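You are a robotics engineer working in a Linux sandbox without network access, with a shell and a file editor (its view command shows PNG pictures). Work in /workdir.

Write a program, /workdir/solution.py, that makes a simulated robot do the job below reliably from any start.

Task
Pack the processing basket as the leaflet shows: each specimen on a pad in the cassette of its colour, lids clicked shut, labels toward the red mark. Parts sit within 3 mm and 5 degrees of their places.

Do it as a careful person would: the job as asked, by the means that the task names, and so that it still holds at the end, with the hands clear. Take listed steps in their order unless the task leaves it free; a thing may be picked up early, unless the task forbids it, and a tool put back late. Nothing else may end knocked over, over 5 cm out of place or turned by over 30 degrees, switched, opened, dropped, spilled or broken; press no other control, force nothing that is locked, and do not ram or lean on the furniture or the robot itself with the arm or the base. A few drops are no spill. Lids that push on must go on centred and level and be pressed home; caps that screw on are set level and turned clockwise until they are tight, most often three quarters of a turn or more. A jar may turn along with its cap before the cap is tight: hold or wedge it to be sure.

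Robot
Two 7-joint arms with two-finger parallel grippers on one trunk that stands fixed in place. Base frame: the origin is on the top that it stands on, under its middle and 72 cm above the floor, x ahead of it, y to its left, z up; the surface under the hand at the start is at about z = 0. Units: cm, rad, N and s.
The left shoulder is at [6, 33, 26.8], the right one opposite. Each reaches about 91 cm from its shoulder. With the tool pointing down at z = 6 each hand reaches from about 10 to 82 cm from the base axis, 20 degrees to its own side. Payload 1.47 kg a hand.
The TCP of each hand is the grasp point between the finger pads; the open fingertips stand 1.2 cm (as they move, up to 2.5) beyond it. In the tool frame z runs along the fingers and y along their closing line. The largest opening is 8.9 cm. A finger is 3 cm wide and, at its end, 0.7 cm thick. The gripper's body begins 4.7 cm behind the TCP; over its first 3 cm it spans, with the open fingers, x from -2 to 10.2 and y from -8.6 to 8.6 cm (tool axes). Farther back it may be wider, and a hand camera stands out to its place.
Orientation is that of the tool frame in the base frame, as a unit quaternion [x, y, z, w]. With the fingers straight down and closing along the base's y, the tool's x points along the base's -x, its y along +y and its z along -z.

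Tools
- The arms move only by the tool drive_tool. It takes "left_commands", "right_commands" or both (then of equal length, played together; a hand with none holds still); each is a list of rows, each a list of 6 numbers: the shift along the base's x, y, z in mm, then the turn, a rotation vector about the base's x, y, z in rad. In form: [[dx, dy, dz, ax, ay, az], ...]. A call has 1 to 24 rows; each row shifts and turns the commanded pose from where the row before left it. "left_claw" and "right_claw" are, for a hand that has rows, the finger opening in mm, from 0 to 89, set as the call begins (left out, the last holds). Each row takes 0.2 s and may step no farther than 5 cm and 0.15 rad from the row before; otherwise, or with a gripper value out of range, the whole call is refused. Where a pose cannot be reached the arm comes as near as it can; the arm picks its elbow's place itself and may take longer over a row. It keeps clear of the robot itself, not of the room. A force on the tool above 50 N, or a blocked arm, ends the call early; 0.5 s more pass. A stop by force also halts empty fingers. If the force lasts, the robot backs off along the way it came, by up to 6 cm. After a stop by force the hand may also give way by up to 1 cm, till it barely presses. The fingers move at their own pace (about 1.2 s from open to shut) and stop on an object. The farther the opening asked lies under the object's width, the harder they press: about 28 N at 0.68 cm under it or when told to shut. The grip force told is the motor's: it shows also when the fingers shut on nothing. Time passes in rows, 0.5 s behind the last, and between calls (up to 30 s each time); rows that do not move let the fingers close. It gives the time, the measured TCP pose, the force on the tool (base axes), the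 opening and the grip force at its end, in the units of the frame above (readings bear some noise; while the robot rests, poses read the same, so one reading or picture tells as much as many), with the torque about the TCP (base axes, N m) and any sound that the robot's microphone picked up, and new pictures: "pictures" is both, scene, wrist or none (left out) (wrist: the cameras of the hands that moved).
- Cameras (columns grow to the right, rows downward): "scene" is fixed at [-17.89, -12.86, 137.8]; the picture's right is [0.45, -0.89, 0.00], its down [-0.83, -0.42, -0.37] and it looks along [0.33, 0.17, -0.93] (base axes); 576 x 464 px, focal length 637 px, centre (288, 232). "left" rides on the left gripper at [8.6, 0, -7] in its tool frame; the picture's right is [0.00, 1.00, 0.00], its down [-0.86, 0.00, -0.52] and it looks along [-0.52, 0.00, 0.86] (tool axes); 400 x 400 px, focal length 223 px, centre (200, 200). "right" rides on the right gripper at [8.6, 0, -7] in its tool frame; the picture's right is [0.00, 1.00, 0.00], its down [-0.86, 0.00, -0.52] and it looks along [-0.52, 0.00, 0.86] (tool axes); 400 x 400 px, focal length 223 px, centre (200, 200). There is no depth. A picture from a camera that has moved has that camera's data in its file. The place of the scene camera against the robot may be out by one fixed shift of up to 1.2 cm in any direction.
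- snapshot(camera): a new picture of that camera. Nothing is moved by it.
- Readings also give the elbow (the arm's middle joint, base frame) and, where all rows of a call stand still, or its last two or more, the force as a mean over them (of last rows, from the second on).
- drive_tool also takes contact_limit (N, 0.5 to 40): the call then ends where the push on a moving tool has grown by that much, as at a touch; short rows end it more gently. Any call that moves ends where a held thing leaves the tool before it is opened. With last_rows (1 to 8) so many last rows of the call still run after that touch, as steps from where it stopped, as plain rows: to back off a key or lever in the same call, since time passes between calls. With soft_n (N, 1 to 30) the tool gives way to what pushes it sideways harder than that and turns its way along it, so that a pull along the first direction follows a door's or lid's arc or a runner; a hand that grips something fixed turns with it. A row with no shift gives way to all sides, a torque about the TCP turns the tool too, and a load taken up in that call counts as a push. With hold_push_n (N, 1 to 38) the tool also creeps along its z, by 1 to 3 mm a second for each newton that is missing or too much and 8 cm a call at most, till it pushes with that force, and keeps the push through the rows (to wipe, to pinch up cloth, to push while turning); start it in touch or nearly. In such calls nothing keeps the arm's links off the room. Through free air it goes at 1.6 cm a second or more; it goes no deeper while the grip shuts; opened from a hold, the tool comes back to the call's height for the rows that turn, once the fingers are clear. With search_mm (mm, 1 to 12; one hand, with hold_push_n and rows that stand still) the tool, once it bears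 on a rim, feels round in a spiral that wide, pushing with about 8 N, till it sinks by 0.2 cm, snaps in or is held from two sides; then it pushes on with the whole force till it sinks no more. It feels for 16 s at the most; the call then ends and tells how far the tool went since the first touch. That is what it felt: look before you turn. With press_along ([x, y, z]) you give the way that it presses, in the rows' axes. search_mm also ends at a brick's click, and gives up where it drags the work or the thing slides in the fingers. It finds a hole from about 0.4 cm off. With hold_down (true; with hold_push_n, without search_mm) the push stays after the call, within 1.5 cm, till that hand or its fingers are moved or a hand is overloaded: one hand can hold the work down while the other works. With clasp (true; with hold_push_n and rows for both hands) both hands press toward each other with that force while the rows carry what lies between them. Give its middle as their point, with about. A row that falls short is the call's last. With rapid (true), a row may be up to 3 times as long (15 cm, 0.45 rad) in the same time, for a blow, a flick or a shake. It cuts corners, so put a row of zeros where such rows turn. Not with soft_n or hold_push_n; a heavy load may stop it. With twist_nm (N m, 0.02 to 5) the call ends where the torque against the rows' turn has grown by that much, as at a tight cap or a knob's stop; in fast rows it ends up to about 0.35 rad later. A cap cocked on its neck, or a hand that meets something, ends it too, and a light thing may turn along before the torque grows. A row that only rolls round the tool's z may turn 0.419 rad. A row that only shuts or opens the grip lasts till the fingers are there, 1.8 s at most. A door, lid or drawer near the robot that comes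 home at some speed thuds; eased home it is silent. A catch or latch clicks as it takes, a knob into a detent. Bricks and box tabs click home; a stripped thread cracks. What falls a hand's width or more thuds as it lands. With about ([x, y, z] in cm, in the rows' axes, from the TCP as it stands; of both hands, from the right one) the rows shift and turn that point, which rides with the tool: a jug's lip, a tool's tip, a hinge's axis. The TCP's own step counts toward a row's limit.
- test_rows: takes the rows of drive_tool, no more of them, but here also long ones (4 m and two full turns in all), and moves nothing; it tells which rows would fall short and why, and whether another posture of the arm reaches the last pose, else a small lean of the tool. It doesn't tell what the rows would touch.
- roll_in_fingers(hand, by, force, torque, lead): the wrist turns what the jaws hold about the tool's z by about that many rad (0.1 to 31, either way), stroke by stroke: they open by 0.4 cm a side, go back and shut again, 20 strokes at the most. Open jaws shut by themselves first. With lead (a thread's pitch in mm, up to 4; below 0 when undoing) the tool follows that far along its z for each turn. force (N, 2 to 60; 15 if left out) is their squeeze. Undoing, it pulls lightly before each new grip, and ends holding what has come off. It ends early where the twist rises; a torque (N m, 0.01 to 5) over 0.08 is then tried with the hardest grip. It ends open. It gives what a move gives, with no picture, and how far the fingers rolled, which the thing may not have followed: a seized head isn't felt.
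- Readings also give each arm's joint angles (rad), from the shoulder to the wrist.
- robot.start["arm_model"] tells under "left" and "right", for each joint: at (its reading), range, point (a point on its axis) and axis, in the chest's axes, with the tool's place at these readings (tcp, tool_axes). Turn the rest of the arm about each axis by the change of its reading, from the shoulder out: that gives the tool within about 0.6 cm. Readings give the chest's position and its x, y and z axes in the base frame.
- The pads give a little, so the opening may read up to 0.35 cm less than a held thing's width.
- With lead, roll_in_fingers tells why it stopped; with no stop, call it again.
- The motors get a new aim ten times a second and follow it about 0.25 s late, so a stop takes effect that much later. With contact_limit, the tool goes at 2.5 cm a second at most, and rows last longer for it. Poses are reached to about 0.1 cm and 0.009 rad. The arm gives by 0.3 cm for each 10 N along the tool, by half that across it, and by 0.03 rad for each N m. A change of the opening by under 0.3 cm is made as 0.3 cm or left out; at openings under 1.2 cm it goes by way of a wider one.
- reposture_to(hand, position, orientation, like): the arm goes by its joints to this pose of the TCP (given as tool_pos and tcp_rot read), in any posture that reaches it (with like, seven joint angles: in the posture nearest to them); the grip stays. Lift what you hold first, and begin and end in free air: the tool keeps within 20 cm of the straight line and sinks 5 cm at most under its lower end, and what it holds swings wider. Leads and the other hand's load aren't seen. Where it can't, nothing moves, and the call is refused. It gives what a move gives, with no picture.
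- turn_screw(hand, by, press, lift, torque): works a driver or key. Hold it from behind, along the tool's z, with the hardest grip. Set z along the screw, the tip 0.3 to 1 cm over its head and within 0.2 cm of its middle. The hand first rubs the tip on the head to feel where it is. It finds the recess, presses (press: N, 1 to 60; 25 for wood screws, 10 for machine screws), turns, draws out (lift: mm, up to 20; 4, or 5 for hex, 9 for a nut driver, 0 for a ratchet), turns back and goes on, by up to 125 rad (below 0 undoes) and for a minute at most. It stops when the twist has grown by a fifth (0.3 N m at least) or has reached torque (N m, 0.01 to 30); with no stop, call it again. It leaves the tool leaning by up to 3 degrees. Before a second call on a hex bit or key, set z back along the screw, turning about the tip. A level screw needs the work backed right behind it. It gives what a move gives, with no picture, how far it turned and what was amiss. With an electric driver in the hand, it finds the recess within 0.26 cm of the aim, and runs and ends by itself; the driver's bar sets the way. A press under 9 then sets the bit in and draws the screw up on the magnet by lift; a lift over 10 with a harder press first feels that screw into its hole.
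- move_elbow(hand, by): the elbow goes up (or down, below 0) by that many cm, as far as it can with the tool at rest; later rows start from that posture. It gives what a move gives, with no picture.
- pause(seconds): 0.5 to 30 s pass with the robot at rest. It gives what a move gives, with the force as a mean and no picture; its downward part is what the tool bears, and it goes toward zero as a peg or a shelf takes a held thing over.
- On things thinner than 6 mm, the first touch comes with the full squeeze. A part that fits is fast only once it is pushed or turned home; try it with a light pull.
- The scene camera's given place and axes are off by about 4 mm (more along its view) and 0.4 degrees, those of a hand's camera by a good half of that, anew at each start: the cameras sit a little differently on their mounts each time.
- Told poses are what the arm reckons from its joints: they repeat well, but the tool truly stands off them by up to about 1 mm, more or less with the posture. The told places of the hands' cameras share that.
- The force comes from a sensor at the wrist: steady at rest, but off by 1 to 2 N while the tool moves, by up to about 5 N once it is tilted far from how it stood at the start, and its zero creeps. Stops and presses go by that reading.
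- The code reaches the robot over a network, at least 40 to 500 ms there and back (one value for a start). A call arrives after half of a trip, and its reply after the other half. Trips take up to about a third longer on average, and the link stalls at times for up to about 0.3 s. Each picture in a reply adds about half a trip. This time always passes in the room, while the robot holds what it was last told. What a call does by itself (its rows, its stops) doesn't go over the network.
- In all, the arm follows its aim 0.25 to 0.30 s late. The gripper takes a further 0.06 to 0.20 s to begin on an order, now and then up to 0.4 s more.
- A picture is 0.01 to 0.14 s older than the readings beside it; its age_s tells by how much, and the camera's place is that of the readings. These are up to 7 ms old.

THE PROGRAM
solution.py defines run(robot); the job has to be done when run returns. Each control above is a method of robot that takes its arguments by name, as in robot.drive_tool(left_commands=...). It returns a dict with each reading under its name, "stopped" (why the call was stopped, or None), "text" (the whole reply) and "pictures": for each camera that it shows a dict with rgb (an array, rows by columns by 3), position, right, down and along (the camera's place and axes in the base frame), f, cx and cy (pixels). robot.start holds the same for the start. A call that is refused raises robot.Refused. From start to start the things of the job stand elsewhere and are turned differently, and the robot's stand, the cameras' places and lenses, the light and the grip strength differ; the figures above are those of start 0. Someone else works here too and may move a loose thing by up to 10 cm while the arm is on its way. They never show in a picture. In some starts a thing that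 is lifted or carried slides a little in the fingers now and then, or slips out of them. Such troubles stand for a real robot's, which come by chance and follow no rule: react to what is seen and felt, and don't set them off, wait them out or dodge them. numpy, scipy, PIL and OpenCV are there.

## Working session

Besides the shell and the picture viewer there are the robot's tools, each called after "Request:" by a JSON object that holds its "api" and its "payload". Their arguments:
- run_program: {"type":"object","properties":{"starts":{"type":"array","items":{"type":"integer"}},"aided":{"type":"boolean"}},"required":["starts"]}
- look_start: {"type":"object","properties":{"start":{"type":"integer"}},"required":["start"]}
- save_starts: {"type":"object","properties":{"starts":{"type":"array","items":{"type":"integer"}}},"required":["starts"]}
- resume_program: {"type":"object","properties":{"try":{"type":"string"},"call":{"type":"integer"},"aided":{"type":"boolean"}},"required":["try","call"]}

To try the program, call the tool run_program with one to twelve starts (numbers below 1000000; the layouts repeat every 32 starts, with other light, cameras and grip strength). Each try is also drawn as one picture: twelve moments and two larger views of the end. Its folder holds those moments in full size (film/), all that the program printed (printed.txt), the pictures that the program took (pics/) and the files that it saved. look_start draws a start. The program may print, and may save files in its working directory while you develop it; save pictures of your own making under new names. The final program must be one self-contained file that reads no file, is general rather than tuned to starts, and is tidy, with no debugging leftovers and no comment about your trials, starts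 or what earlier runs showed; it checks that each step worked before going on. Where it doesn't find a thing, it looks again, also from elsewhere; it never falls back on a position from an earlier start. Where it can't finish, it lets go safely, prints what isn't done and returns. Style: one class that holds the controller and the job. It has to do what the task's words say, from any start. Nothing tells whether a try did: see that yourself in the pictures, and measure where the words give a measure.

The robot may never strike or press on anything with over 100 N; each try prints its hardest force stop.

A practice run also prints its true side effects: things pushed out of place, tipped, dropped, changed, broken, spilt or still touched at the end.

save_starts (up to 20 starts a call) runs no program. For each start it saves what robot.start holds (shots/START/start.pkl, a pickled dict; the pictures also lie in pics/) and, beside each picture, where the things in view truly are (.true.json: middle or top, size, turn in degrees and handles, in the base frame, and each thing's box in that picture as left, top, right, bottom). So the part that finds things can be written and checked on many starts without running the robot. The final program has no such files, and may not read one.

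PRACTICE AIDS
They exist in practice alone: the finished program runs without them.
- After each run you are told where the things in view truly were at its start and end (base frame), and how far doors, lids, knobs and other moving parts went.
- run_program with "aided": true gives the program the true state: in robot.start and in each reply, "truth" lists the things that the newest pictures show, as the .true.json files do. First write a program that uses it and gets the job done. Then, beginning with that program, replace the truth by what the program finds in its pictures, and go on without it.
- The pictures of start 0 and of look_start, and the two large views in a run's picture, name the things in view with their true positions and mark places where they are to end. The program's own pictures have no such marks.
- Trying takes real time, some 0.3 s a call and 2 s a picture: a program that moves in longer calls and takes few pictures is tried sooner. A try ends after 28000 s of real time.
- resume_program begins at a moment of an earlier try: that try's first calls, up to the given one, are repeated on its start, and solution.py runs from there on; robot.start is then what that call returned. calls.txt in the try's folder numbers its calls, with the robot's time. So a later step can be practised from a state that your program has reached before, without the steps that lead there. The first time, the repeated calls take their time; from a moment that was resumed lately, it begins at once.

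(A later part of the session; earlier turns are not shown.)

```bash
cd /workdir && sed -n 480,900p dev/main.py
```

```text
            maps[name] = ((hue - low) % 360 < high - low) * (value > 22) * vivid
        axes = np.transpose([picture['right'], picture['down'], picture['along']])
        told = frame(picture['position'], Rotation.from_matrix(axes).as_rotvec())
        lens = np.array([[picture['f'], 0, picture['cx'] - 0.5], [0, picture['f'], picture['cy'] - 0.5], [0, 0, 1]])
        view = Record(rgb=rgb, maps=maps, told=told, eye=told, lens=lens)
        if camera in HANDS:
            half, tip = self.width(camera) / 2, finger_tip(self.width(camera))
            fingers = mirrored((-1.5, 1.5, half - 0.1, half + 1.1, tip - 5, tip), (-2, 2, half + 0.4, 8, -6, tip - 3.2))
            view.eye, view.tool = told @ self.mount[camera], self.tool(camera)
            view.gripper = np.array(fingers + [(-2, 6.8, -9, 9, -9, -6.6)])
        return view

    @staticmethod
    def project(view, points):
        seen = carry(inv(view.eye), points) @ view.lens.T
        return seen[..., :2] / np.maximum(seen[..., 2:], 1e-3)

    def sample(self, view, image, points):
        pixels = self.project(view, points).astype('f4').reshape(len(points), -1, 2)
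        return cv2.remap(image, pixels, None, cv2.INTER_LINEAR).reshape(points.shape[:-1])

    def visible(self, view, points, parts):
        """Which points lie in the picture, hidden neither by the parts nor by the gripper."""
        pixels = self.project(view, points)
        seen = ((pixels > 3) & (pixels < np.array(view.rgb.shape[1::-1]) - 4)).all(1)
        for pose, boxes in [(p.pose, p.shape.solids) for p in parts] + [(view.tool, view.gripper)]:
            enter, leave = pierce(pose, boxes, points, view.eye[:3, 3] - points)
            seen &= ~((enter < leave) & (leave > 0.004) & (enter < 1)).any(0)
        return seen

    @staticmethod
    def placed(parts, pose):
        return [Record(**{**vars(p), 'pose': pose @ p.pose}) for p in parts]

    @staticmethod
    def template(parts):
        """The look of a stack of parts from above: weights on the picture's maps, each at its height."""
        cell = parts[0].shape.cell
        nx, ny = np.ceil((parts[0].shape.size[:2] / 2 + 0.9) / cell).astype(int)
        grid = np.dstack(np.meshgrid(np.arange(-nx, nx + 1) * cell, np.arange(-ny, ny + 1) * cell, 0))
        open_above, layers = np.ones(grid.shape[:2], bool), {}
        for p in reversed(parts):
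            x, y, _ = np.moveaxis(carry(inv(p.pose), grid + [0, 0, p.pose[2, 3]]), 2, 0)
            length, breadth, height = p.shape.size
            ring = p.kind == 'specimen'
            outside = np.hypot(x, y) - length / 2 if ring else np.maximum(abs(x) - length / 2, abs(y) - breadth / 2)
            if len(p.shape.marks) and cell < 0.15:
                ink = sum(np.clip((hx - abs(x - mx)) / cell + 0.5, 0, 1) * np.clip((hy - abs(y - my)) / cell + 0.5, 0, 1)
                          for mx, my, _, hx, hy in p.shape.marks)
                plate = open_above & (outside < (0 if p.kind == 'lid' else -0.4))
                if (ink * plate).sum() > 1:
                    key = 'dark', round(p.pose[2, 3] + p.shape.marks[0, 2], 1)
                    layers[key] = layers.get(key, 0) + (ink - ink[plate].mean()) * plate
            around = (outside > 0.3) & (outside < 0.9)
            for colour, low, high in ((p.colour, -0.45, 0), ('tan', -9, -0.5)) if ring else ((p.colour, -9, 0),):
                inside = open_above & (low < outside) & (outside < high)
                if colour and inside.sum() * cell ** 2 > 3:
                    key = colour, round(p.pose[2, 3] + 0.7 * height, 1)
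                    layers[key] = layers.get(key, 0) + (inside / inside.sum() - around / around.sum()) * 4 / cell ** 2
            open_above &= outside > 0
        total = sum(weights[weights > 0].sum() for weights in layers.values())
        return [(name, z, (weights / total).astype('f4')) for (name, z), weights in layers.items()]

    def search(self, views, parts, guess, radius, spread, count=1):
        """The best (score, pose) matches within radius and spread (rad) of the guess, in its plane."""
        base, layers = parts[0].shape, self.template(parts)
        cell, gap = base.cell, 0.8 * base.size[:2].min()
        reach = int(radius / cell)
        ny, nx = np.array(layers[0][2].shape) // 2 + reach
        matches = []
        for turn in np.arange(-int(spread / base.step), int(spread / base.step) + 1) * base.step:
            pose, scores = guess @ upright(0, 0, 0, turn), 0
            for name, z, weights in layers:
                plane = pose @ [[cell, 0, -nx * cell], [0, cell, -ny * cell], [0, 0, z], [0, 0, 1]]
                flat = sum(cv2.warpPerspective(view.maps[name], view.lens @ (inv(view.eye) @ plane)[:3],
                                               (2 * nx + 1, 2 * ny + 1), flags=cv2.INTER_LINEAR | cv2.WARP_INVERSE_MAP)
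                           for view in views)
                scores = scores + cv2.matchTemplate(flat, weights, cv2.TM_CCORR) / len(views)
            for _ in range(count):
                _, score, _, (u, v) = cv2.minMaxLoc(scores)
                matches.append((score, pose @ upright((u - reach) * cell, (v - reach) * cell, 0)))
                cv2.circle(scores, (u, v), int(gap / cell), -9, -1)
        return distinct(matches, gap)[:count]

    @staticmethod
    def tint(colour, against=None):
        """Weights on red, green and blue that show a colour and ignore grey and the colour against which it lies."""
        def chroma(name):
            rgb = cv2.cvtColor(np.float32([[[COLOURS[name][0], 1, 1]]]), cv2.COLOR_HSV2RGB)[0, 0]
            return (rgb - rgb.mean()) / norm(rgb - rgb.mean())
        if colour == 'white':
            return np.full(3, 1 / 3, 'f4')
        weights = chroma(colour)
        if against:
            weights = weights - max(0, weights @ chroma(against)) * chroma(against)
        return weights / (weights @ chroma(colour))

    def outline(self, view, p):
        """Points on a part's outline as the camera sees it, with the directions across and along it."""
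        corners = carry(p.pose, p.shape.hull)
        ring = corners[cv2.convexHull(self.project(view, corners).astype('f4'), returnPoints=False)[:, 0]]
        points, along = [], []
        for a, b in zip(ring, np.roll(ring, -1, 0)):
            count = int(norm(b - a) / 0.42)
            points += [a + (b - a) * (k + 0.5) / count for k in range(count)]
            along += [(b - a) / norm(b - a)] * count
        points, along = np.reshape(points, (-1, 3)), np.reshape(along, (-1, 3))
        across = np.cross(along, points - view.eye[:3, 3])
        across *= (np.sign(((points - corners.mean(0)) * across).sum(1)) / norm(across, axis=1))[:, None]
        return points, across, 0.12 * along

    def probe(self, view, image, points, across, along, half, span):
        """Scans across marks of a given half width, or across outlines (half = 0).

        Each row holds the expected point, the pixel where it was found, the picture's direction across it and a weight.
        """
        offsets = np.linspace(-span, span, 21)

        def profile(shift):
            lines = points[:, None] + across[:, None] * (offsets + shift)[:, None]
            return self.sample(view, image, lines[:, :, None] + along[:, None, None] * [[-1], [0], [1]]).mean(2)

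        if half:
            light = profile(half + 0.07) + profile(-half - 0.07)
            contrast = (light - profile(half - 0.07) - profile(0.07 - half)) / (light.mean(1, keepdims=True) + 10)
        else:
            inner = profile(-0.06)
            contrast = (inner - profile(0.06)) / (abs(np.percentile(inner, 75)) + 15)
        peak = contrast.argmax(1).clip(1, len(offsets) - 2)
        before, top, after = (contrast[np.arange(len(points)), peak + k] for k in (-1, 0, 1))
        nudge = np.clip((after - before) / (4 * top - 2 * before - 2 * after + 1e-6), -1, 1)
        found = points + across * (offsets[peak] + nudge * span / 10)[:, None]
        pixels = self.project(view, found)
        tangent = self.project(view, found + 0.1 * along) - pixels
        weight = (top >= np.maximum(before, after)) * (top > 0.05) * np.clip(top / max(np.median(top), 0.1), 0, 1)
        return np.c_[points, pixels, tangent[:, ::-1] * [1, -1] / norm(tangent, axis=1)[:, None], weight]

    def measure(self, view, parts, span, around, against):
        """Probes the parts' visible marks; the outline serves where there are none, and for a wide span."""
        rows = [np.zeros((0, 8))]
        for p in parts:
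            marks = p.shape.marks
            if len(marks) and (span < 0.3 or not p.colour):
                points = carry(p.pose, marks[:, :3])
                for axis in (0, 1):
                    half, across = marks[0, 3 + axis], p.pose[None, :3, axis]
                    along = p.pose[None, :3, 1 - axis] * marks[0, 4 - axis] / 2
                    seen = np.all([self.visible(view, points + side * across * (half + 0.08), parts + around)
                                   for side in (1, -1)], 0)
                    if seen.any():
                        rows.append(self.probe(view, view.maps['grey'], points[seen], across, along, half,
                                               min(span, 2.5 * half)))
            elif len(parts) == 1:
                points, across, along = self.outline(view, p)
                seen = self.visible(view, points + 0.05 * across, around)
                if seen.any():
                    rows.append(self.probe(view, view.rgb @ self.tint(p.colour, against), points[seen], across[seen],
                                           along[seen], 0, span))
        return np.vstack(rows)

    def fit(self, views, parts, pose, slack, around=(), against=None):
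        """Refines a pose by robust least squares; slack is how far it may shift and turn in its own axes.

        The result has the pose, and the count and share of the probes that agree with it.
        """
        rough = parts[0].kind == 'specimen'
        noise, slack = (1.5 if rough else 0.3), np.r_[slack, 0.03 if rough else 1e-5]
        slack[3:] *= (0.2, 0.2, 0.01, 1) if rough else 1
        start, change = pose, np.zeros(7)
        for span in (0.5, 0.35, 0.2, 0.2) if parts[0].colour else (0.28, 0.2):
            found = [self.measure(view, self.placed(parts, pose), span, list(around), against) for view in views]
            local = [carry(inv(pose), rows[:, :3]) for rows in found]
            weight = np.concatenate([rows[:, 7] for rows in found])

            def errors(x):
                moved = start @ frame(x[:3], x[3:6]) @ np.diag([1 + x[6], 1 + x[6], 1, 1])
                return np.concatenate([((self.project(view, carry(moved, points)) - rows[:, 3:5]) * rows[:, 5:7]).sum(1)
                                       for view, points, rows in zip(views, local, found)])

            for width in np.maximum((12 * span, 5 * span, 0), 2 * noise):
                error = errors(change)
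                slopes = np.array([errors(change + step) - error for step in 1e-4 * np.eye(7)]) / 1e-4
                trust = weight / (1 + (error / width) ** 2) / (3 * noise ** 2)
                change = change - np.linalg.solve(slopes * trust @ slopes.T + np.diag(slack ** -2.0),
                                                  slopes * trust @ error + change / slack ** 2)
            pose = start @ frame(change[:3], change[3:6])
        agree = (weight > 0) & (abs(errors(change)) < 2.5 * noise)
        return Record(pose=pose, count=agree.sum(), probes=len(agree), share=agree.sum() / max(len(agree), 12))

    def lock(self, views, parts, pose, slack, around=(), against=None):
        """A fit that has not slipped by a row of holes or slots: it moves on while a neighbouring one is better."""
        best = self.fit(views, parts, pose, slack, around, against)
        pitch = 0.4 if parts[0].kind in ('cassette', 'lid') else 0.95
        for _ in range(4 if parts[0].colour is None and best.share > 0.4 else 0):
            fits = [self.fit(views, parts, best.pose @ upright(x * pitch, y * pitch, 0), slack, around)
                    for x, y in ((1, 0), (-1, 0), (0, 1), (0, -1))]
            rival = max(fits, key=lambda fit: 3 * fit.count - 2 * fit.probes)
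            if 3 * (rival.count - best.count) <= 2 * (rival.probes - best.probes):
                break
            best = rival
        return best

    # ------------------------------------------------------------------ finding things

    def looks_right(self, view, item, pose):
        """Tells apart the things whose marks or outlines are alike."""
        def mean(image, points):
            return self.sample(view, image, carry(pose, points)).mean()

        if item.kind == 'specimen':
            rim, (low, high) = item.shape.hull[1::2], COLOURS[item.colour][1:3]
            ink = np.float32([[[mean(channel, rim) for channel in cv2.split(view.rgb)]]])
            return low < cv2.cvtColor(ink, cv2.COLOR_RGB2HSV)[0, 0, 0] < high \
                and mean(view.maps['tan'], rim * (0.5, 0.5, 1)) > 0.4
        if item.kind == 'lid':
            return sum(mean(view.maps[colour], item.shape.marks[:, :3]) for colour in COLOURS.keys() - {'tan'}) < 0.5
        if item.kind in PLATES:
            handle = mean(view.maps['grey'], [(x, y, 2.6) for x in (-1.2, 0, 1.2) for y in (-0.2, 0.2)])
            plate = mean(view.maps['grey'], [(x, y, 0.3) for x in (-4.2, -3.2, 3.2, 4.2) for y in (-1.4, 1.4)])
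            return (handle < 0.6 * plate) == (item.kind == 'cover')
        if item.kind in UPTURNED.values():
            face = [(x, y, item.shape.size[2]) for x, y in product(np.linspace(-1.7, 1.7, 13), repeat=2)]
            darker, lighter = np.percentile(self.sample(view, view.maps['grey'], carry(pose, face)), (20, 80))
            return darker > 0.87 * lighter and mean(view.maps[item.colour], face) > 0.3
        return True

    def in_basket(self, pose):
        return self.basket is not None and (abs(carry(inv(self.basket), pose[:3, 3])[:2]) < (9, 4)).all()

    def detect(self, view, item, centre, radius):
        """Poses of parts like this one that lie flat within radius of a point on the table, the surest first."""
        if item.kind in PLATES + ('basket',):
            floor = [part('tier')]
            matches = [match for z in ((0.8, 1.5, 2.2) if item.kind == 'basket' else (0.3,))
                       for match in self.search([view], floor, upright(*centre, z), radius, np.pi / 2, 4)]
            fits = [self.lock([view], floor, pose, LOOSE[:3] + (0.03, 0.03, 0.1)) for score, pose in matches if score > 0.3]
            poses = [pose for _, pose in distinct([(3 * fit.count - 2 * fit.probes, fit.pose) for fit in fits
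                                                   if fit.share > 0.75 and fit.count > 40], 8)]
            if item.kind == 'basket':
                return [raised(pose, -1.5) for pose in sorted(poses, key=lambda pose: -pose[2, 3])
                        if pose[2, 3] > 0.5 and self.looks_right(view, floor[0], pose)]
        else:
            guess = upright(*centre, GRIPS[item.kind].rests[-1], self.tray_yaw)
            matches = self.search([view], [part(item.kind, item.colour)], guess, radius, np.pi / 2, 5)
            poses = [pose for score, pose in matches if score > {'lid': 0.85, 'specimen': 0.42}.get(item.kind, 0.6)]
        return [pose for pose in poses if self.looks_right(view, item, pose) and not self.in_basket(pose)]

    def stations(self, kind):
        """Hands and poses to look over the bench from, first where this kind most likely lies."""
        tray = {'basket': -5, 'cassette': 24, 'tier': 24, 'cover': 24}.get(kind, -34)
        for x, y in sorted(product((9, -5), (24, -5, -34, -55)), key=lambda spot: abs(spot[1] - tray)):
            spot = self.bench @ upright(x, y, 0)
            hand = min(HANDS, key=lambda hand: self.polar(hand, spot)[0])
            distance, bearing = self.polar(hand, spot)
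            if distance < 45:
                yield hand, self.outward(hand, max(distance + 8, 22), bearing, 28)
            else:
                yield hand, self.outward(hand, min(distance - 4, 64), bearing, 24) @ upright(0, 0, 0, 2.8)

    def survey(self, kind, colour):
        """Yields loose parts of one kind: first those seen before, then what shows from one station after another."""
        def known():
            while match := next((p for p in self.sightings if (p.kind, p.colour) == (kind, colour)), None):
                self.sightings = [p for p in self.sightings if p is not match]
                yield match

        yield from known()
        for hand, station in 2 * list(self.stations(kind)):
            self.make_way(hand)
            if self.overhang(station) < 3 and self.travel(hand, station):
                view = self.look(hand)
                poses = self.detect(view, part(kind, colour), carry(view.tool, (-4, 0, 0))[:2], 30)
                self.sightings += [part(kind, colour, pose) for pose in poses
                                   if ((inv(self.bench) @ pose)[:2, 3] < (32, 52)).all()]
                yield from known()

    def confirm(self, views, item, pose, slack=LOOSE):
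        """The fit of a loose part near a pose, or None if the views do not bear it out."""
        turns = (0, np.pi) if 'cassette' in item.kind else (0,)
        fit = max((self.lock(views, [part(item.kind, item.colour)], pose @ upright(0, 0, 0, turn), slack,
                             self.placed(self.packed, self.basket)) for turn in turns), key=lambda fit: fit.count)
        sound = fit.share > (0.88 if item.kind in PLATES else 0.75) and fit.count > 18 and -0.4 < fit.pose[2, 3] < 9
        return fit if sound and self.looks_right(views[0], item, fit.pose) else None

    def recognise(self, views, item):
        """The fit of a part that still lies about as it was last seen, or None."""
        return self.confirm(views, item, self.search(views, [part(item.kind, item.colour)], item.pose, 2, 0.15)[0][1])

    def inspect(self, view, item):
        """Updates a loose part's pose from a close view: as it was last seen, or else lying flat nearby."""
        fit = self.recognise([view], item)
        if not fit:
            poses = sorted(self.detect(view, item, item.pose[:2, 3], 13), key=lambda pose: apart(pose, item.pose))
            fit = next(filter(None, (self.confirm([view], item, pose) for pose in poses)), None)
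        if fit:
            item.pose = self.resting(item, fit.pose)
            self.sightings = [p for p in self.sightings if p.kind != item.kind or apart(p.pose, item.pose) > 2]
        return bool(fit)

    def seek(self, views, item):
        """The fit of a part at any height and slant near its pose, or None; like parts that lie as before don't count."""
        others = [p.pose for p in self.placed(self.packed, self.basket) + self.sightings
                  if (p.kind, p.colour) == (item.kind, item.colour) and apart(p.pose, item.pose) < 17
                  and (fit := self.recognise(views, p)) and abs((fit.pose - p.pose)[2, 3]) < 0.3]
        alone, half = [part(item.kind, item.colour)], item.shape.size[:2].min() / 2
        for slant, ways in ((0, 1), (0.27, 6), (0.55, 12), (0.85, 16)):
            planes = [frame((*item.pose[:2, 3], z), slant * np.array([np.cos(a), np.sin(a), 0]))
                      @ upright(0, 0, 0, self.tray_yaw)
                      for z in np.arange(0.2 + half * np.sin(slant), 9 if apart(item.pose, self.basket) < 20 else 4, 0.8)
                      for a in np.arange(ways) * 2 * np.pi / ways]
            matches = [(score, pose) for plane in planes for score, pose in self.search(views, alone, plane, 10, np.pi / 2, 3)
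                       if score > 0.25 and all(apart(pose, other) > 3 for other in others)]
            fits = [self.confirm(views, item, pose, ASKEW) for _, pose in sorted(matches, key=lambda m: -m[0])[:8]]
            if any(fits):
                return max(filter(None, fits), key=lambda fit: fit.count)
        return None

    def view_pairs(self, item):
        """Yields a hand with two views of the place of a part, then likewise from the other side."""
        ways = [(hand, upright(*item.pose[:2, 3], 16, yaw_of(self.aim[hand]) + k * np.pi / 4) @ DOWN @ upright(-2, 0, 0))
                for hand in HANDS for k in range(8)]
        ways = sorted(((self.strain(*way) + 2 * (way[0] in self.parked), *way) for way in ways), key=lambda way: way[0])
        behind = next(way for way in ways if abs(wrap(yaw_of(way[2]) - yaw_of(ways[0][2]))) > 2)
        for strain, hand, pose in (ways[0], behind):
            self.make_way(hand)
            stops = (pose @ upright(0, side, 0) for side in (4, -4, 0, 8, -8) if strain < np.inf)
            if views := list(islice((self.look(hand) for stop in stops if self.travel(hand, stop)), 2)):
                yield hand, views

    def examine(self, item):
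        """Updates the pose of a part that is astray; if it is found upside down, its kind says so."""
        guises = [item]
        if item.kind in UPTURNED:
            guises.append(part(UPTURNED[item.kind], item.colour or 'white', item.pose))
        for guise, pairs in zip(guises, tee(self.view_pairs(item))):
            for item.hand, views in pairs:
                if fit := self.seek(views, guise):
                    item.kind, item.colour, item.shape = guise.kind, guise.colour, guise.shape
                    item.pose = self.resting(item, fit.pose)
                    return True
        return False

    def track_basket(self, view, around=(), wide=True):
        """Updates the basket's pose from a view; False if it does not show."""
        for radius, spread in ((1.5, 0.08), (13, np.pi / 2))[:1 + wide]:
            pose = self.search([view], self.packed, upright(*self.basket[:2, 3], 0, yaw_of(self.basket)), radius, spread)
            fit = self.lock([view], self.packed, pose[0][1], LEVEL, around)
            if fit.share > 0.7 and fit.count > 15:
                self.basket = fit.pose
                return True
        return False

    def find_bench(self):
        """Lays a frame between the tray of the pads and that of the cassettes, with y toward the latter.
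        A tray that the scene camera does not show is looked for in front of its arm."""
        view = self.look('scene')

        def middle(hand, kind, colours):
            spots = [pose[:2, 3] for colour in colours
                     for pose in self.detect(view, part(kind, colour), (45, 0), 60)[:4 // len(colours)]]
            return np.median(spots or [self.outward(hand, 18, 0, 0)[:2, 3]], 0)

        right, left = middle('right', 'pad', ['teal']), middle('left', 'cassette', ['yellow', 'blue', 'orange'])
        self.bench = upright(*(left + right) / 2, 0, np.arctan2(right[0] - left[0], left[1] - right[1]))
        self.tray_yaw = yaw_of(self.bench) - np.pi / 2

    def find_basket(self):
        for seen in self.survey('basket', None):
            self.basket = seen.pose
            if all(self.calibrate(hand) for hand in HANDS[::-1]):
                return
            self.basket, self.mount = None, {hand: np.eye(4) for hand in HANDS}
        raise Setback('the basket was not found')

    def calibrate(self, hand):
        """Circles over the basket to learn how the camera sits on the hand, and on which side the red mark is."""
        self.make_way(hand)
        self.set_opening(hand, 8.9)
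        for _ in range(4):
            views, poses = [], []
            distance, bearing = self.polar(hand, self.basket)
            for twist in np.radians((-135, -45, 45, 135)):
                if self.travel(hand, self.outward(hand, distance, bearing, TRAVEL_Z) @ upright(0, 0, 0, -twist)):
                    view = self.look(hand)
                    if not self.track_basket(view):
                        break
                    views.append(view)
                    poses.append(self.fit([view], self.packed, self.basket, LOOSE).pose)
                    if apart(poses[0], poses[-1]) > 1.5:
                        break
            if len(views) > 2 and self.solve_mount(hand, views, poses):
                return self.read_mark(views)
        return False

    def solve_mount(self, hand, views, poses):
        corners = [(x, y, 1.8) for x in (-6, 6) for y in (-3, 3)]

        def errors(x):
            true = carry(upright(x[6], x[7], 0, x[8]), corners)
            seen = [carry(view.told @ frame(x[:3], x[3:6]) @ inv(view.eye) @ pose, corners)
                    for view, pose in zip(views, poses)]
            return np.r_[np.ravel(seen - true) / 0.06, x[:3] / (0.2, 0.2, 0.45), x[3:6] / 0.004]

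        solution = least_squares(errors, np.r_[np.zeros(6), self.basket[:2, 3], yaw_of(self.basket)])
        if np.sqrt(np.mean(solution.fun ** 2)) > 1.5:
            return False
        x = solution.x
        self.mount[hand], self.basket = frame(x[:3], x[3:6]), upright(x[6], x[7], 0, x[8])
        for view in views:
            view.eye = view.told @ self.mount[hand]
        return True

    def read_mark(self, views):
        """Turns the basket's frame so that the red mark lies at -y."""
        strip = [(x, -y, 0.7) for x in np.linspace(-1.8, 1.8, 9) for y in (4.3, 4.5, 4.7)]
        turned = self.basket @ upright(0, 0, 0, np.pi)
        here, there = (max(self.sample(view, view.maps['red'], carry(pose, strip)).mean() for view in views)
                       for pose in (self.basket, turned))
        if there > here:
            self.basket = turned
        return max(here, there) > 2 * min(here, there) + 0.1
```

```bash
cd /workdir && sed -n 900,1377p dev/main.py
```

```text
        return max(here, there) > 2 * min(here, there) + 0.1

    # ------------------------------------------------------------------ picking

    def headroom(self, item, pose, width):
        """How far back along its axis the tool must stay for its fingers to clear the table and the basket."""
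        half = (width + GRIPS[item.kind].room) / 2
        section = [(y, 0) for y in np.arange(width / 2 + 0.1, half + 0.6, 0.25)] + [(half + y, z) for y, z in FLANK]
        points = carry(pose, [(x, side * y, finger_tip(width) - z)
                              for x in np.linspace(-1.5, 1.5, 11) for side in (1, -1) for y, z in section])
        lifts = [0, (points[:, 2].min() - min(item.pose[2, 3], 0.4)) / pose[2, 2]]
        for p in self.placed(self.packed, self.basket) if apart(pose, self.basket) < 20 else ():
            enter, leave = pierce(p.pose, p.shape.solids, points, -pose[:3, 2])
            lifts += list(leave[enter < leave] + 0.05)
        return max(lifts)

    def grasps(self, item):
        """Ways to hold a part: the tool's pose in its frame, the width held, where the fingers go, and a cost.
        Only the proper ones, upright and in the middle, are good to pack with."""
        grip = GRIPS[item.kind]
        for crosswise, flip, side, lean in product((0, 1), (1, -1), (0, 1, -1), (0, -0.2, 0.2, -0.35, 0.4, -0.6, 0.6, 0.8)):
            width, length = (grip.length, grip.width) if crosswise else (grip.width, grip.length)
            if width > 8.5:
                continue
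            tips = 0.15 if crosswise and item.kind == 'cassette' else grip.tips
            middle = upright(0, 0, tips, grip.across + (crosswise + flip - 1) * np.pi / 2) @ DOWN
            pose = (middle @ frame((flip * side * min(1.7, length / 2 - 1), 0, 0), (0, lean, 0))
                    @ upright(np.clip(5 * lean, -1.5, 1.5), 0, -finger_tip(width)))
            lift = self.headroom(item, item.pose @ pose, width)
            pose = pose @ upright(0, 0, -lift)
            edge = np.linspace(-length / 2, length / 2, 41) * (item.kind != 'specimen')
            x, _, z = carry(inv(pose) @ middle, [(x, 0, tips - item.shape.size[2]) for x in edge]).T
            bite = finger_tip(width) - z[abs(x) < 1.5].min(initial=9)
            if bite > 0.15:
                makeshift = 1.5 * crosswise + abs(side) + 3 * abs(lean)
                yield Record(pose=pose, width=width, spot=(crosswise, side), proper=not makeshift,
                             cost=makeshift + 3 * bool(makeshift) + min(lift / bite, 1 / bite))

    @staticmethod
    def alike(item, pose):
        """The poses in which a part looks and fits as in this one."""
        return [pose @ upright(0, 0, 0, turn) for turn in np.arange(0, 6, item.shape.period)]

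    def hover(self, item, target, failed):
        """Brings over the part the hand that can most easily take it, shunning the spots where it failed."""
        def way(hand, grasp):
            low = item.pose @ grasp.pose
            alone = self.strain(hand, low)
            places = self.alike(item, self.basket @ target) if grasp.proper and alone < np.inf else []
            cost, later = min([(alone + 3 + 3 * grasp.proper, [])] + [(self.strain(hand, low, pose @ grasp.pose),
                              [pose @ grasp.pose]) for pose in places], key=lambda option: option[0])
            return cost + grasp.cost + 3 * failed.count(grasp.spot) + 0.3 * (hand in self.parked), hand, grasp, later

        grasps = list(self.grasps(item))
        for choice, limit in (([grasp for grasp in grasps if grasp.proper], 7), (grasps, 40)):
            ways = sorted((way(hand, grasp) for hand in HANDS for grasp in choice), key=lambda way: way[0])
            for cost, item.hand, item.grasp, later in ways[:8]:
                low = item.pose @ item.grasp.pose
                if cost < limit:
                    self.make_way(item.hand)
                    self.rise(item.hand)
                    if item.hand not in item.spots and not (item.grasp.proper and self.lies_flat(item)):
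                        item.spots[item.hand] = self.clear_spots(item.hand, item)
                    self.set_opening(item.hand, item.grasp.width + GRIPS[item.kind].room)
                    if self.travel(item.hand, self.above(low, 7), [low], later):
                        return True
        return False

    @staticmethod
    def resting(item, pose):
        """Snaps a measured pose to the surface that the part lies on."""
        rest = min(GRIPS[item.kind].rests, key=lambda z: abs(z - pose[2, 3]))
        if tilt_of(pose) > (0.2 if item.kind == 'specimen' else 0.07):
            return pose
        return upright(*pose[:2, 3], rest if abs(rest - pose[2, 3]) < 0.25 else pose[2, 3], yaw_of(pose))

    @staticmethod
    def lies_flat(item):
        return tilt_of(item.pose) < 0.07 and item.pose[2, 3] < 1.5

    def pick(self, item, target):
        """Looks until the part is found lying still, then takes it, unless it has fallen into its place.
        False if it is not there or cannot be taken."""
        failed = []
        for _ in range(7):
            if item.astray and not self.examine(item):
                return False
            if item.astray and not item.stuck and self.is_lodged(item, target):
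                return True
            if not self.hover(item, target, failed):
                break
            before, high = item.pose, self.look(item.hand)
            if not item.astray and not self.inspect(high, item):
                item.astray = True
            elif apart(before, item.pose) < 2 and norm(turn_of(inv(before) @ item.pose)) < 0.3 \
                    and self.crowding(item.hand, item.pose @ item.grasp.pose) < np.inf:
                if self.close_on(item, high, 0.1 * bool(failed)):
                    return True
                failed.append(item.grasp.spot)
        return False

    def close_on(self, item, high, sink):
        """Comes down on a part, looking again from close by, then grips it (deeper by sink) and lifts it a little."""
        hand, grasp, grip = item.hand, item.grasp, GRIPS[item.kind]
        ready = grasp.pose @ upright(0, 0, grip.tips - item.shape.size[2] - 1.3)
        if self.feel(hand, item.pose @ ready, 0.5, 8):
            return False
        fit = self.fit([high, self.look(hand)], [part(item.kind, item.colour)], item.pose, LOOSE,
                       self.placed(self.packed, self.basket))
        if fit.share > 0.7:
            item.pose = self.resting(item, fit.pose)
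        elif not item.astray:
            return False
        low = item.pose @ grasp.pose @ upright(0, 0, sink)
        self.feel(hand, item.pose @ ready, 0.5, 8)
        if not self.feel(hand, low, 0.25) and norm(miss := (low - self.tool(hand))[:3, 3]) > 0.1:
            self.feel(hand, frame(miss) @ low)
        if self.tool(hand)[2, 3] < low[2, 3] + 0.3:
            self.set_opening(hand, grasp.width - grip.squeeze)
            if abs(self.width(hand) - grasp.width) < 0.25:
                if item.kind == 'pad' and item.pose[2, 3] == grip.rests[-1] and not item.astray:
                    self.tray_yaw += wrap(yaw_of(item.pose) - self.tray_yaw, np.pi)
                item.origin, item.pose = item.pose, inv(self.tool(hand)) @ item.pose
                item.pose[1, 3] = 0
                self.held, self.clicked, item.stuck = item, False, False
                if not self.feel(hand, self.aim[hand] @ upright(0, 0, -2.5), 0.5, 8):
                    return True
                self.held, item.pose, item.astray = None, item.origin, True
            self.set_opening(hand, grasp.width + grip.room)
        return False

    def check_hold(self, hand):
        item = self.held
        if item and item.hand == hand and self.width(hand) < item.grasp.width - GRIPS[item.kind].squeeze + 0.12:
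            self.held, item.pose, item.astray = None, self.tool(hand) @ item.pose, True
            self.drive(hand, self.between(self.aim[hand], raised(self.aim[hand], 1), 0.2))
            raise Setback(f'the {item.kind} left the fingers')

    def let_go(self):
        item, self.held = self.held, None
        item.pose = self.tool(item.hand) @ item.pose
        item.astray = not self.lies_flat(item)
        self.set_opening(item.hand, item.grasp.width + 0.7)
        self.move(item.hand, self.aim[item.hand] @ upright(0, 0, -2), step=0.7)

    def clear_spots(self, hand, item):
        """Looks round for poses on the table with only plain surface under and around the part, the nearest first."""
        half, spots = item.shape.size[:2] / 2 + 2, []
        patch = np.array([(x, y, 0.2) for x, y in product(*(np.linspace(-h, h, int(6 * h)) for h in half))])
        for bearing in sorted((-0.8, -0.3, 0.3, 0.8), key=lambda bearing: abs(bearing - self.polar(hand, item.pose)[1])):
            station = self.outward(hand, 42, bearing, 24)
            if len(spots) > 8 or self.overhang(station) or not self.travel(hand, station):
                continue
            view = self.look(hand)
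            smooth = cv2.GaussianBlur(np.log(view.rgb + 10), (0, 0), 1)
            busy = cv2.morphologyEx(smooth, cv2.MORPH_GRADIENT, np.ones((3, 3))).max(2)
            for x, y, yaw in product(range(-22, 15, 2), range(-26, 27, 2), np.arange(4) * np.pi / 4):
                pose = upright(*carry(view.tool, (x, y, 0))[:2], 0, self.tray_yaw + yaw)
                if 22 < self.polar(hand, pose)[0] < 56 and apart(pose, self.basket) > 11 + half.max() \
                        and ((inv(self.bench) @ pose)[:2, 3] < (30, 38)).all() \
                        and self.sample(view, busy, carry(pose, patch)).max() < 0.1 \
                        and self.visible(view, carry(pose, patch), []).all():
                    spots.append((-apart(pose, item.pose) - apart(pose, self.basket), pose))
        return [pose for _, pose in distinct(spots, 3)[:8]]

    def set_aside(self):
        """Puts the held part down where it can be taken anew: on a clear spot, back where it lay, or right below."""
        item, hand = self.held, self.held.hand
        lows = [min((spot @ upright(0, 0, 0, turn) @ inv(item.pose) for turn in (0, np.pi)),
                    key=lambda pose: self.strain(hand, pose)) for spot in item.spots.get(hand, ())]
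        lows = [low for low in lows if self.strain(hand, low) < 10] + [item.origin @ inv(item.pose)]
        while self.held:
            with suppress(Setback):
                low = lows.pop(0) if (chosen := bool(lows)) else at_height(self.aim[hand], 3)
                if not chosen or self.travel(hand, self.above(low), [low]):
                    if not self.feel(hand, raised(low, 1.5), 0.5, 8):
                        self.feel(hand, raised(low, -1), 0.3)
                    self.let_go()

    @contextmanager
    def reaching(self, hand, options, path):
        """Keeps the hand at the end of the easiest option's path, three poses, and then takes it back."""
        for option in sorted(options, key=lambda option: self.strain(hand, path(option)[0])):
            start, near, end = path(option)
            if self.travel(hand, start) and self.reachable(hand, [near, end]):
                try:
                    self.move(hand, near)
                    if not self.feel(hand, end, 0.5, 8):
                        yield option
                        return
                finally:
                    self.move(hand, near, start)
        raise Setback('the hands cannot meet')

    def turn_over(self, kind, colour):
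        """Rights the held part: the hands turn toward each other, and the other one takes it by its free sides."""
        item, grip, meeting = self.held, GRIPS[kind], upright(38, -5, 26)
        giver, taker = item.hand, self.other(item.hand)
        side, width = 1 if taker == 'left' else -1, grip.width + grip.length - item.grasp.width

        def path(hold, *stages):
            return [meeting @ frame((0, side * y, 0), (side * quarters * np.pi / 2, 0, 0)) @ hold for y, quarters in stages]

        self.make_way(taker)
        item.spots[taker] = self.clear_spots(taker, part(kind, colour, meeting))
        self.set_opening(taker, width + 1.2)
        self.make_way(giver)
        turns = [upright(0, 0, 0, k * np.pi / 2) for k in range(4)]
        holds = [upright(0, 0, finger_tip(width) - 0.1, grip.across + (k + item.grasp.spot[0]) * np.pi / 2) @ DOWN
                 for k in (1, -1)]
        with self.reaching(giver, turns, lambda turn: path(turn @ inv(item.pose), (-25, 0), (-8, 1), (0, 1))) as turn:
            righted = turn @ upright(0, 0, SHAPES[kind].size[2]) @ DOWN
            with self.reaching(taker, holds, lambda hold: path(righted @ hold, (25, 2), (8, 1), (0, 1))) as hold:
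                self.set_opening(taker, width - grip.squeeze)
                if abs(self.width(taker) - width) > 0.25:
                    self.set_opening(taker, width + 1.2)
                    raise Setback(f'the {kind} could not be passed on')
                self.let_go()
                item.kind, item.colour, item.shape = kind, colour, SHAPES[kind]
                self.held, item.hand, item.pose, item.grasp = item, taker, inv(hold), Record(width=width, proper=False)
        self.make_way(taker)

    # ------------------------------------------------------------------ placing

    def measure_hold(self, view, against=None):
        """Updates how the part sits in the fingers; returns it as it stands in the room."""
        item = self.held
        alone, expected = [part(item.kind, item.colour)], view.tool @ item.pose
        axis = int(GRIPS[item.kind].across == 0)
        slack = np.array([0.5, 0.5, 0.1 if item.kind == 'pad' else 0.3, 0.005, 0.005, 0.005])
        slack[axis], slack[3 + axis] = 0.04, 0.06
        best = self.fit([view], alone, expected, slack, against=against)
        if best.share < 0.85 or len(item.shape.marks):
            guesses = [raised(expected, -drop) @ frame(turn=pitch * np.eye(3)[axis])
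                       for drop in (0, 0.35, 0.7) for pitch in (0, 0.06, -0.06, 0.13, -0.13)]
            pose = max((self.search([view], alone, guess, 1.5, 0)[0] for guess in guesses), key=lambda match: match[0])[1]
            best = max(best, self.fit([view], alone, pose, slack, against=against), key=lambda fit: fit.count)
        if best.share < 0.5:
            raise Setback(f'the {item.kind} is not seen in the fingers')
        item.pose = inv(view.tool) @ best.pose
        slip = item.pose @ item.grasp.pose
        if tilt_of(slip) > 0.16 or norm(slip[:2, 3]) > 1:
            raise Setback(f'the {item.kind} has slid too far in the fingers')
        return part(item.kind, item.colour, best.pose)

    def release_pose(self, item, target):
        """The tool pose at which the held part is let go: seated, or with the fingertips on its cassette's rim."""
        pose = target @ inv(item.pose)
        if item.kind in INLAYS:
            rim = self.basket[2, 3] + self.cassette_at(inv(self.basket) @ target).pose[2, 3] + 1.7
            pose = at_height(pose, rim + finger_tip(self.width(item.hand)))
        return raised(pose, 0.1) if item.kind == 'lid' else pose

    def cassette_at(self, target):
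        """The uppermost cassette on the target's side of the basket."""
        return [p for p in self.packed if p.kind == 'cassette' and p.pose[0, 3] * target[0, 3] > 0][-1]

    def backdrop(self, item, target):
        """The colour against which a part shows in its place."""
        return self.cassette_at(target).colour if item.kind == 'pad' else 'teal' if item.kind == 'specimen' else None

    def viewpoints(self, item, low):
        """Poses near the place of release from which the camera sees past the held part."""
        top = at_height(low, max(self.above(low)[2, 3], low[2, 3] + 5.5))
        if item.kind in PLATES:
            return sorted((top @ upright(-3, side * 12, 0) for side in (1, -1)), key=lambda pose: self.strain(item.hand, pose))
        return [top @ upright(-back, 0, 0) for back in (5, 2.5, 0)]

    def approach(self, item, target):
        """Carries the part to a viewpoint at the basket and looks until the basket is found standing still."""
        hand = item.hand
        for _ in range(5):
            before = self.basket
            goals = sorted(self.alike(item, target), key=lambda goal: self.strain(hand, before @ goal @ inv(item.pose)))
            for goal in goals:
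                low = self.release_pose(item, before @ goal)
                if any(self.travel(hand, pose, [at_height(low, pose[2, 3]), low]) for pose in self.viewpoints(item, low)):
                    break
            else:
                raise Setback(f'the place of the {item.kind} is out of reach')
            view = self.look(hand)
            held = self.measure_hold(view)
            if not self.track_basket(view, [held]):
                self.seek_basket(hand)
            elif apart(before, self.basket) < 0.5 and abs(wrap(yaw_of(before) - yaw_of(self.basket))) < 0.06:
                return goal
        raise Setback('the basket was not found standing still')

    def seek_basket(self, hand):
        """Looks for the basket from higher up and from the sides."""
        for x, y in ((-4, 0), (-4, 12), (-4, -12), (8, 0), (-14, 0)):
            pose = at_height(frame((self.basket - self.aim[hand])[:3, 3]) @ self.aim[hand], 20) @ upright(x, y, 0)
            if self.travel(hand, pose):
                view = self.look(hand)
                if self.track_basket(view, self.placed([self.held], view.tool) if self.held else []):
                    return
        raise Setback('the basket is lost from sight')

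    def settle(self, hand, goal):
        """Moves to a pose and takes out what the arm then misses of it."""
        self.move(hand, goal)
        for _ in range(2):
            miss = (goal - self.tool(hand))[:3, 3] * (1, 1, 0)
            if norm(miss) > 0.05:
                self.move(hand, frame(miss) @ self.aim[hand])

    def lower(self, item, goal):
        """Sets the held part down, feeling round if it catches on an edge; False if it does not get there."""
        hand, grip = item.hand, GRIPS[item.kind]
        low = self.release_pose(item, self.basket @ goal)
        self.move(hand, at_height(low, self.aim[hand][2, 3]))
        if self.feel(hand, raised(low, grip.entry), 0.5, 8):
            return False
        view = self.look(hand)
        held = self.measure_hold(view, self.backdrop(item, goal))
        fit = self.fit([view], self.packed, self.basket, LEVEL, [held])
        if fit.probes > 30 and fit.share < 0.4:
            return False
        low = self.release_pose(item, self.basket @ goal)
        self.settle(hand, raised(low, grip.entry - 0.3))
        for x, y in NUDGES:
            if x or y:
                self.settle(hand, at_height(low @ upright(x, y, 0), self.aim[hand][2, 3] + 0.3))
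            self.feel(hand, at_height(self.aim[hand], low[2, 3] - 0.5))
            gap = self.tool(hand)[2, 3] - low[2, 3]
            if gap < grip.play:
                if item.kind not in INLAYS and gap > 0.2:
                    self.drive(hand, [self.aim[hand]] * int(6 + 5 * gap), hold_push_n=10)
                return gap > -0.4
        return False

    def place(self, item, target):
        """Brings the held part to its place and lets go."""
        for _ in range(2):
            goal = self.approach(item, target)
            if self.lower(item, goal):
                self.let_go()
                item.pose = self.basket @ goal
                return
        raise Setback(f'the {item.kind} did not go into its place')

    def offset(self, item, target):
        """The pose of a loose part relative to its place."""
        offset = inv(self.basket @ target) @ item.pose
        turn = yaw_of(offset)
        return offset @ upright(0, 0, 0, wrap(turn, item.shape.period) * (item.kind != 'specimen') - turn)

    def is_lodged(self, item, target):
        """Whether a loose part lies so near its place that it can be slid or pressed home."""
        if item.kind in UPTURNED.values():
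            return False
        offset = self.offset(item, target)
        if item.kind in INLAYS:
            return norm(offset[:2, 3]) < 1.6 and offset[2, 3] < 1 and abs(yaw_of(offset)) < 0.3
        return norm(offset[:2, 3]) < 0.33 and offset[2, 3] < GRIPS[item.kind].play and abs(yaw_of(offset)) < 0.07

    def view_seat(self, item):
        """Updates the pose of a part that should lie in its place; False if it does not show there."""
        hand, back = item.hand, 0 if item.kind in PLATES else 4.5
        goal = inv(self.basket) @ item.pose
        self.rise(hand, 3.5)
        viewpoint = at_height(frame((item.pose - self.aim[hand])[:3, 3]) @ self.aim[hand], self.aim[hand][2, 3]) @ upright(-back, 0, 0)
        if self.reachable(hand, [viewpoint]):
            self.move(hand, viewpoint)
        view = self.look(hand)
        if back:
            self.track_basket(view, [item], wide=False)
        inlay = item.kind in INLAYS
        slack = (0.3, 0.3, 0.05, 0.01, 0.01, 0.05) if inlay else (0.3, 0.3, 0.2, 0.03, 0.03, 0.05)
        fit = self.lock([view], [part(item.kind, item.colour if inlay else None)], self.basket @ goal, slack,
                        self.placed(self.packed, self.basket), self.backdrop(item, goal))
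        if fit.share > 0.6:
            item.pose = fit.pose
        return fit.share > 0.6

    def touch(self, item):
        """Sets the shut fingertips on the middle of a part in the basket."""
        hand = item.hand
        self.set_opening(hand, 0)
        face = upright(*carry(item.pose, (0, 0, GRIPS[item.kind].press)), yaw_of(self.basket))
        lows = [raised(face, finger_tip(0)) @ upright(0, 0, 0, turn) @ DOWN for turn in (np.pi / 2, -np.pi / 2)]
        for low in sorted(lows, key=lambda pose: norm(turn_of(inv(self.aim[hand]) @ pose))):
            if self.travel(hand, self.above(low, 3), [low]):
                if self.feel(hand, raised(low, 0.7), 0.5, 8) or self.feel(hand, raised(low, -1)):
                    return True
        return False

    def press(self, item, *forces):
        """Presses a part home with one force after another; True once it has clicked."""
        for force in forces if self.touch(item) else ():
            if not self.clicked:
                self.drive(item.hand, [self.aim[item.hand]] * 6, hold_push_n=force)
        return self.clicked

    def slide(self, item, target):
        """Draws a pad or specimen to its place under a light push."""
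        goal = item.pose @ inv(self.offset(item, target))
        if self.touch(item):
            start = self.aim[item.hand]
            end = at_height(goal @ inv(levelled(item.pose)) @ start, start[2, 3])
            self.drive(item.hand, [start] * 3 + self.between(start, end, 0.12) + [end] * 3, hold_push_n=4)
            item.pose = goal

    def seat(self, item, target):
        """Makes sure that the part sits in its place, sliding or pressing it home if need be."""
        for limit in (0.16, 0.2, 0.24, 0.28):
            if not any(locate(item) and self.is_lodged(item, target) for locate in (self.view_seat, self.examine)):
                break
            offset = self.offset(item, target)
            home = abs(offset[2, 3]) / 0.35 + tilt_of(offset) / 0.09 < 1.3
            if item.kind == 'lid':
                home = home and self.press(item, 14, 26, 38)
            elif item.kind in INLAYS:
                home = home and norm(offset[:2, 3]) < (limit if item.kind == 'specimen' else 0.28)
                if not home:
                    self.slide(item, target)
            elif not home:
                self.press(item, 14)
                item.pose = item.pose @ inv(offset)
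            if home:
                return self.packed.append(part(item.kind, item.colour, target @ at_height(levelled(offset), 0)))
        item.stuck = True
        raise Setback(f'the {item.kind} does not sit in its place')

    def note(self, *_):
        pass

    def install(self, kind, colour, target):
        """Fetches a part and puts it at the target, a pose in the basket's frame.
        A part that was put down or dropped on the way is the first to be tried again."""
        problem = Setback(f'no {kind} was found that could be taken')
        for item in islice(self.survey(kind, colour), 12):
            try:
                if self.pick(item, target):
                    if item.kind != kind:
                        self.turn_over(kind, colour)
                    if self.held and item.grasp.proper:
                        self.place(item, target)
                    if not self.held:
                        return self.seat(item, target)
                elif not self.in_basket(item.pose):
                    continue
            except Setback as setback:
                problem, item.astray = setback, True
                self.note(setback)
            if self.held:
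                self.set_aside()
            self.sightings.insert(0, part(kind, colour, item.pose, item.astray or item.kind != kind, item.stuck))
        raise problem

    # ------------------------------------------------------------------ the job

    def run(self):
        try:
            self.find_bench()
            self.find_basket()
            for kind, colour, x, z in LEAFLET:
                target = upright(x, 0, z)
                if kind in INLAYS + ('lid',):
                    target = self.cassette_at(target).pose @ upright(0, CAVITY_Y, z)
                if kind == 'specimen':
                    target[:2, 3] = (target[:2, 3] + (x, CAVITY_Y)) / 2
                self.install(kind, colour, target)
            print('The basket is packed.')
        except Setback as setback:
            left = [f'{colour} {kind}' if colour else kind for kind, colour, *_ in LEAFLET[len(self.packed) - 1:]]
            print(f'Stopped, as {setback}. Not packed:', ', '.join(left))
        self.withdraw()

    def withdraw(self):
        """Takes both hands out of the way."""
        for hand in sorted(HANDS, key=lambda hand: hand in self.parked):
            with suppress(Setback):
                self.park(hand)


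def run(robot):
    BasketPacker(robot).run()
```

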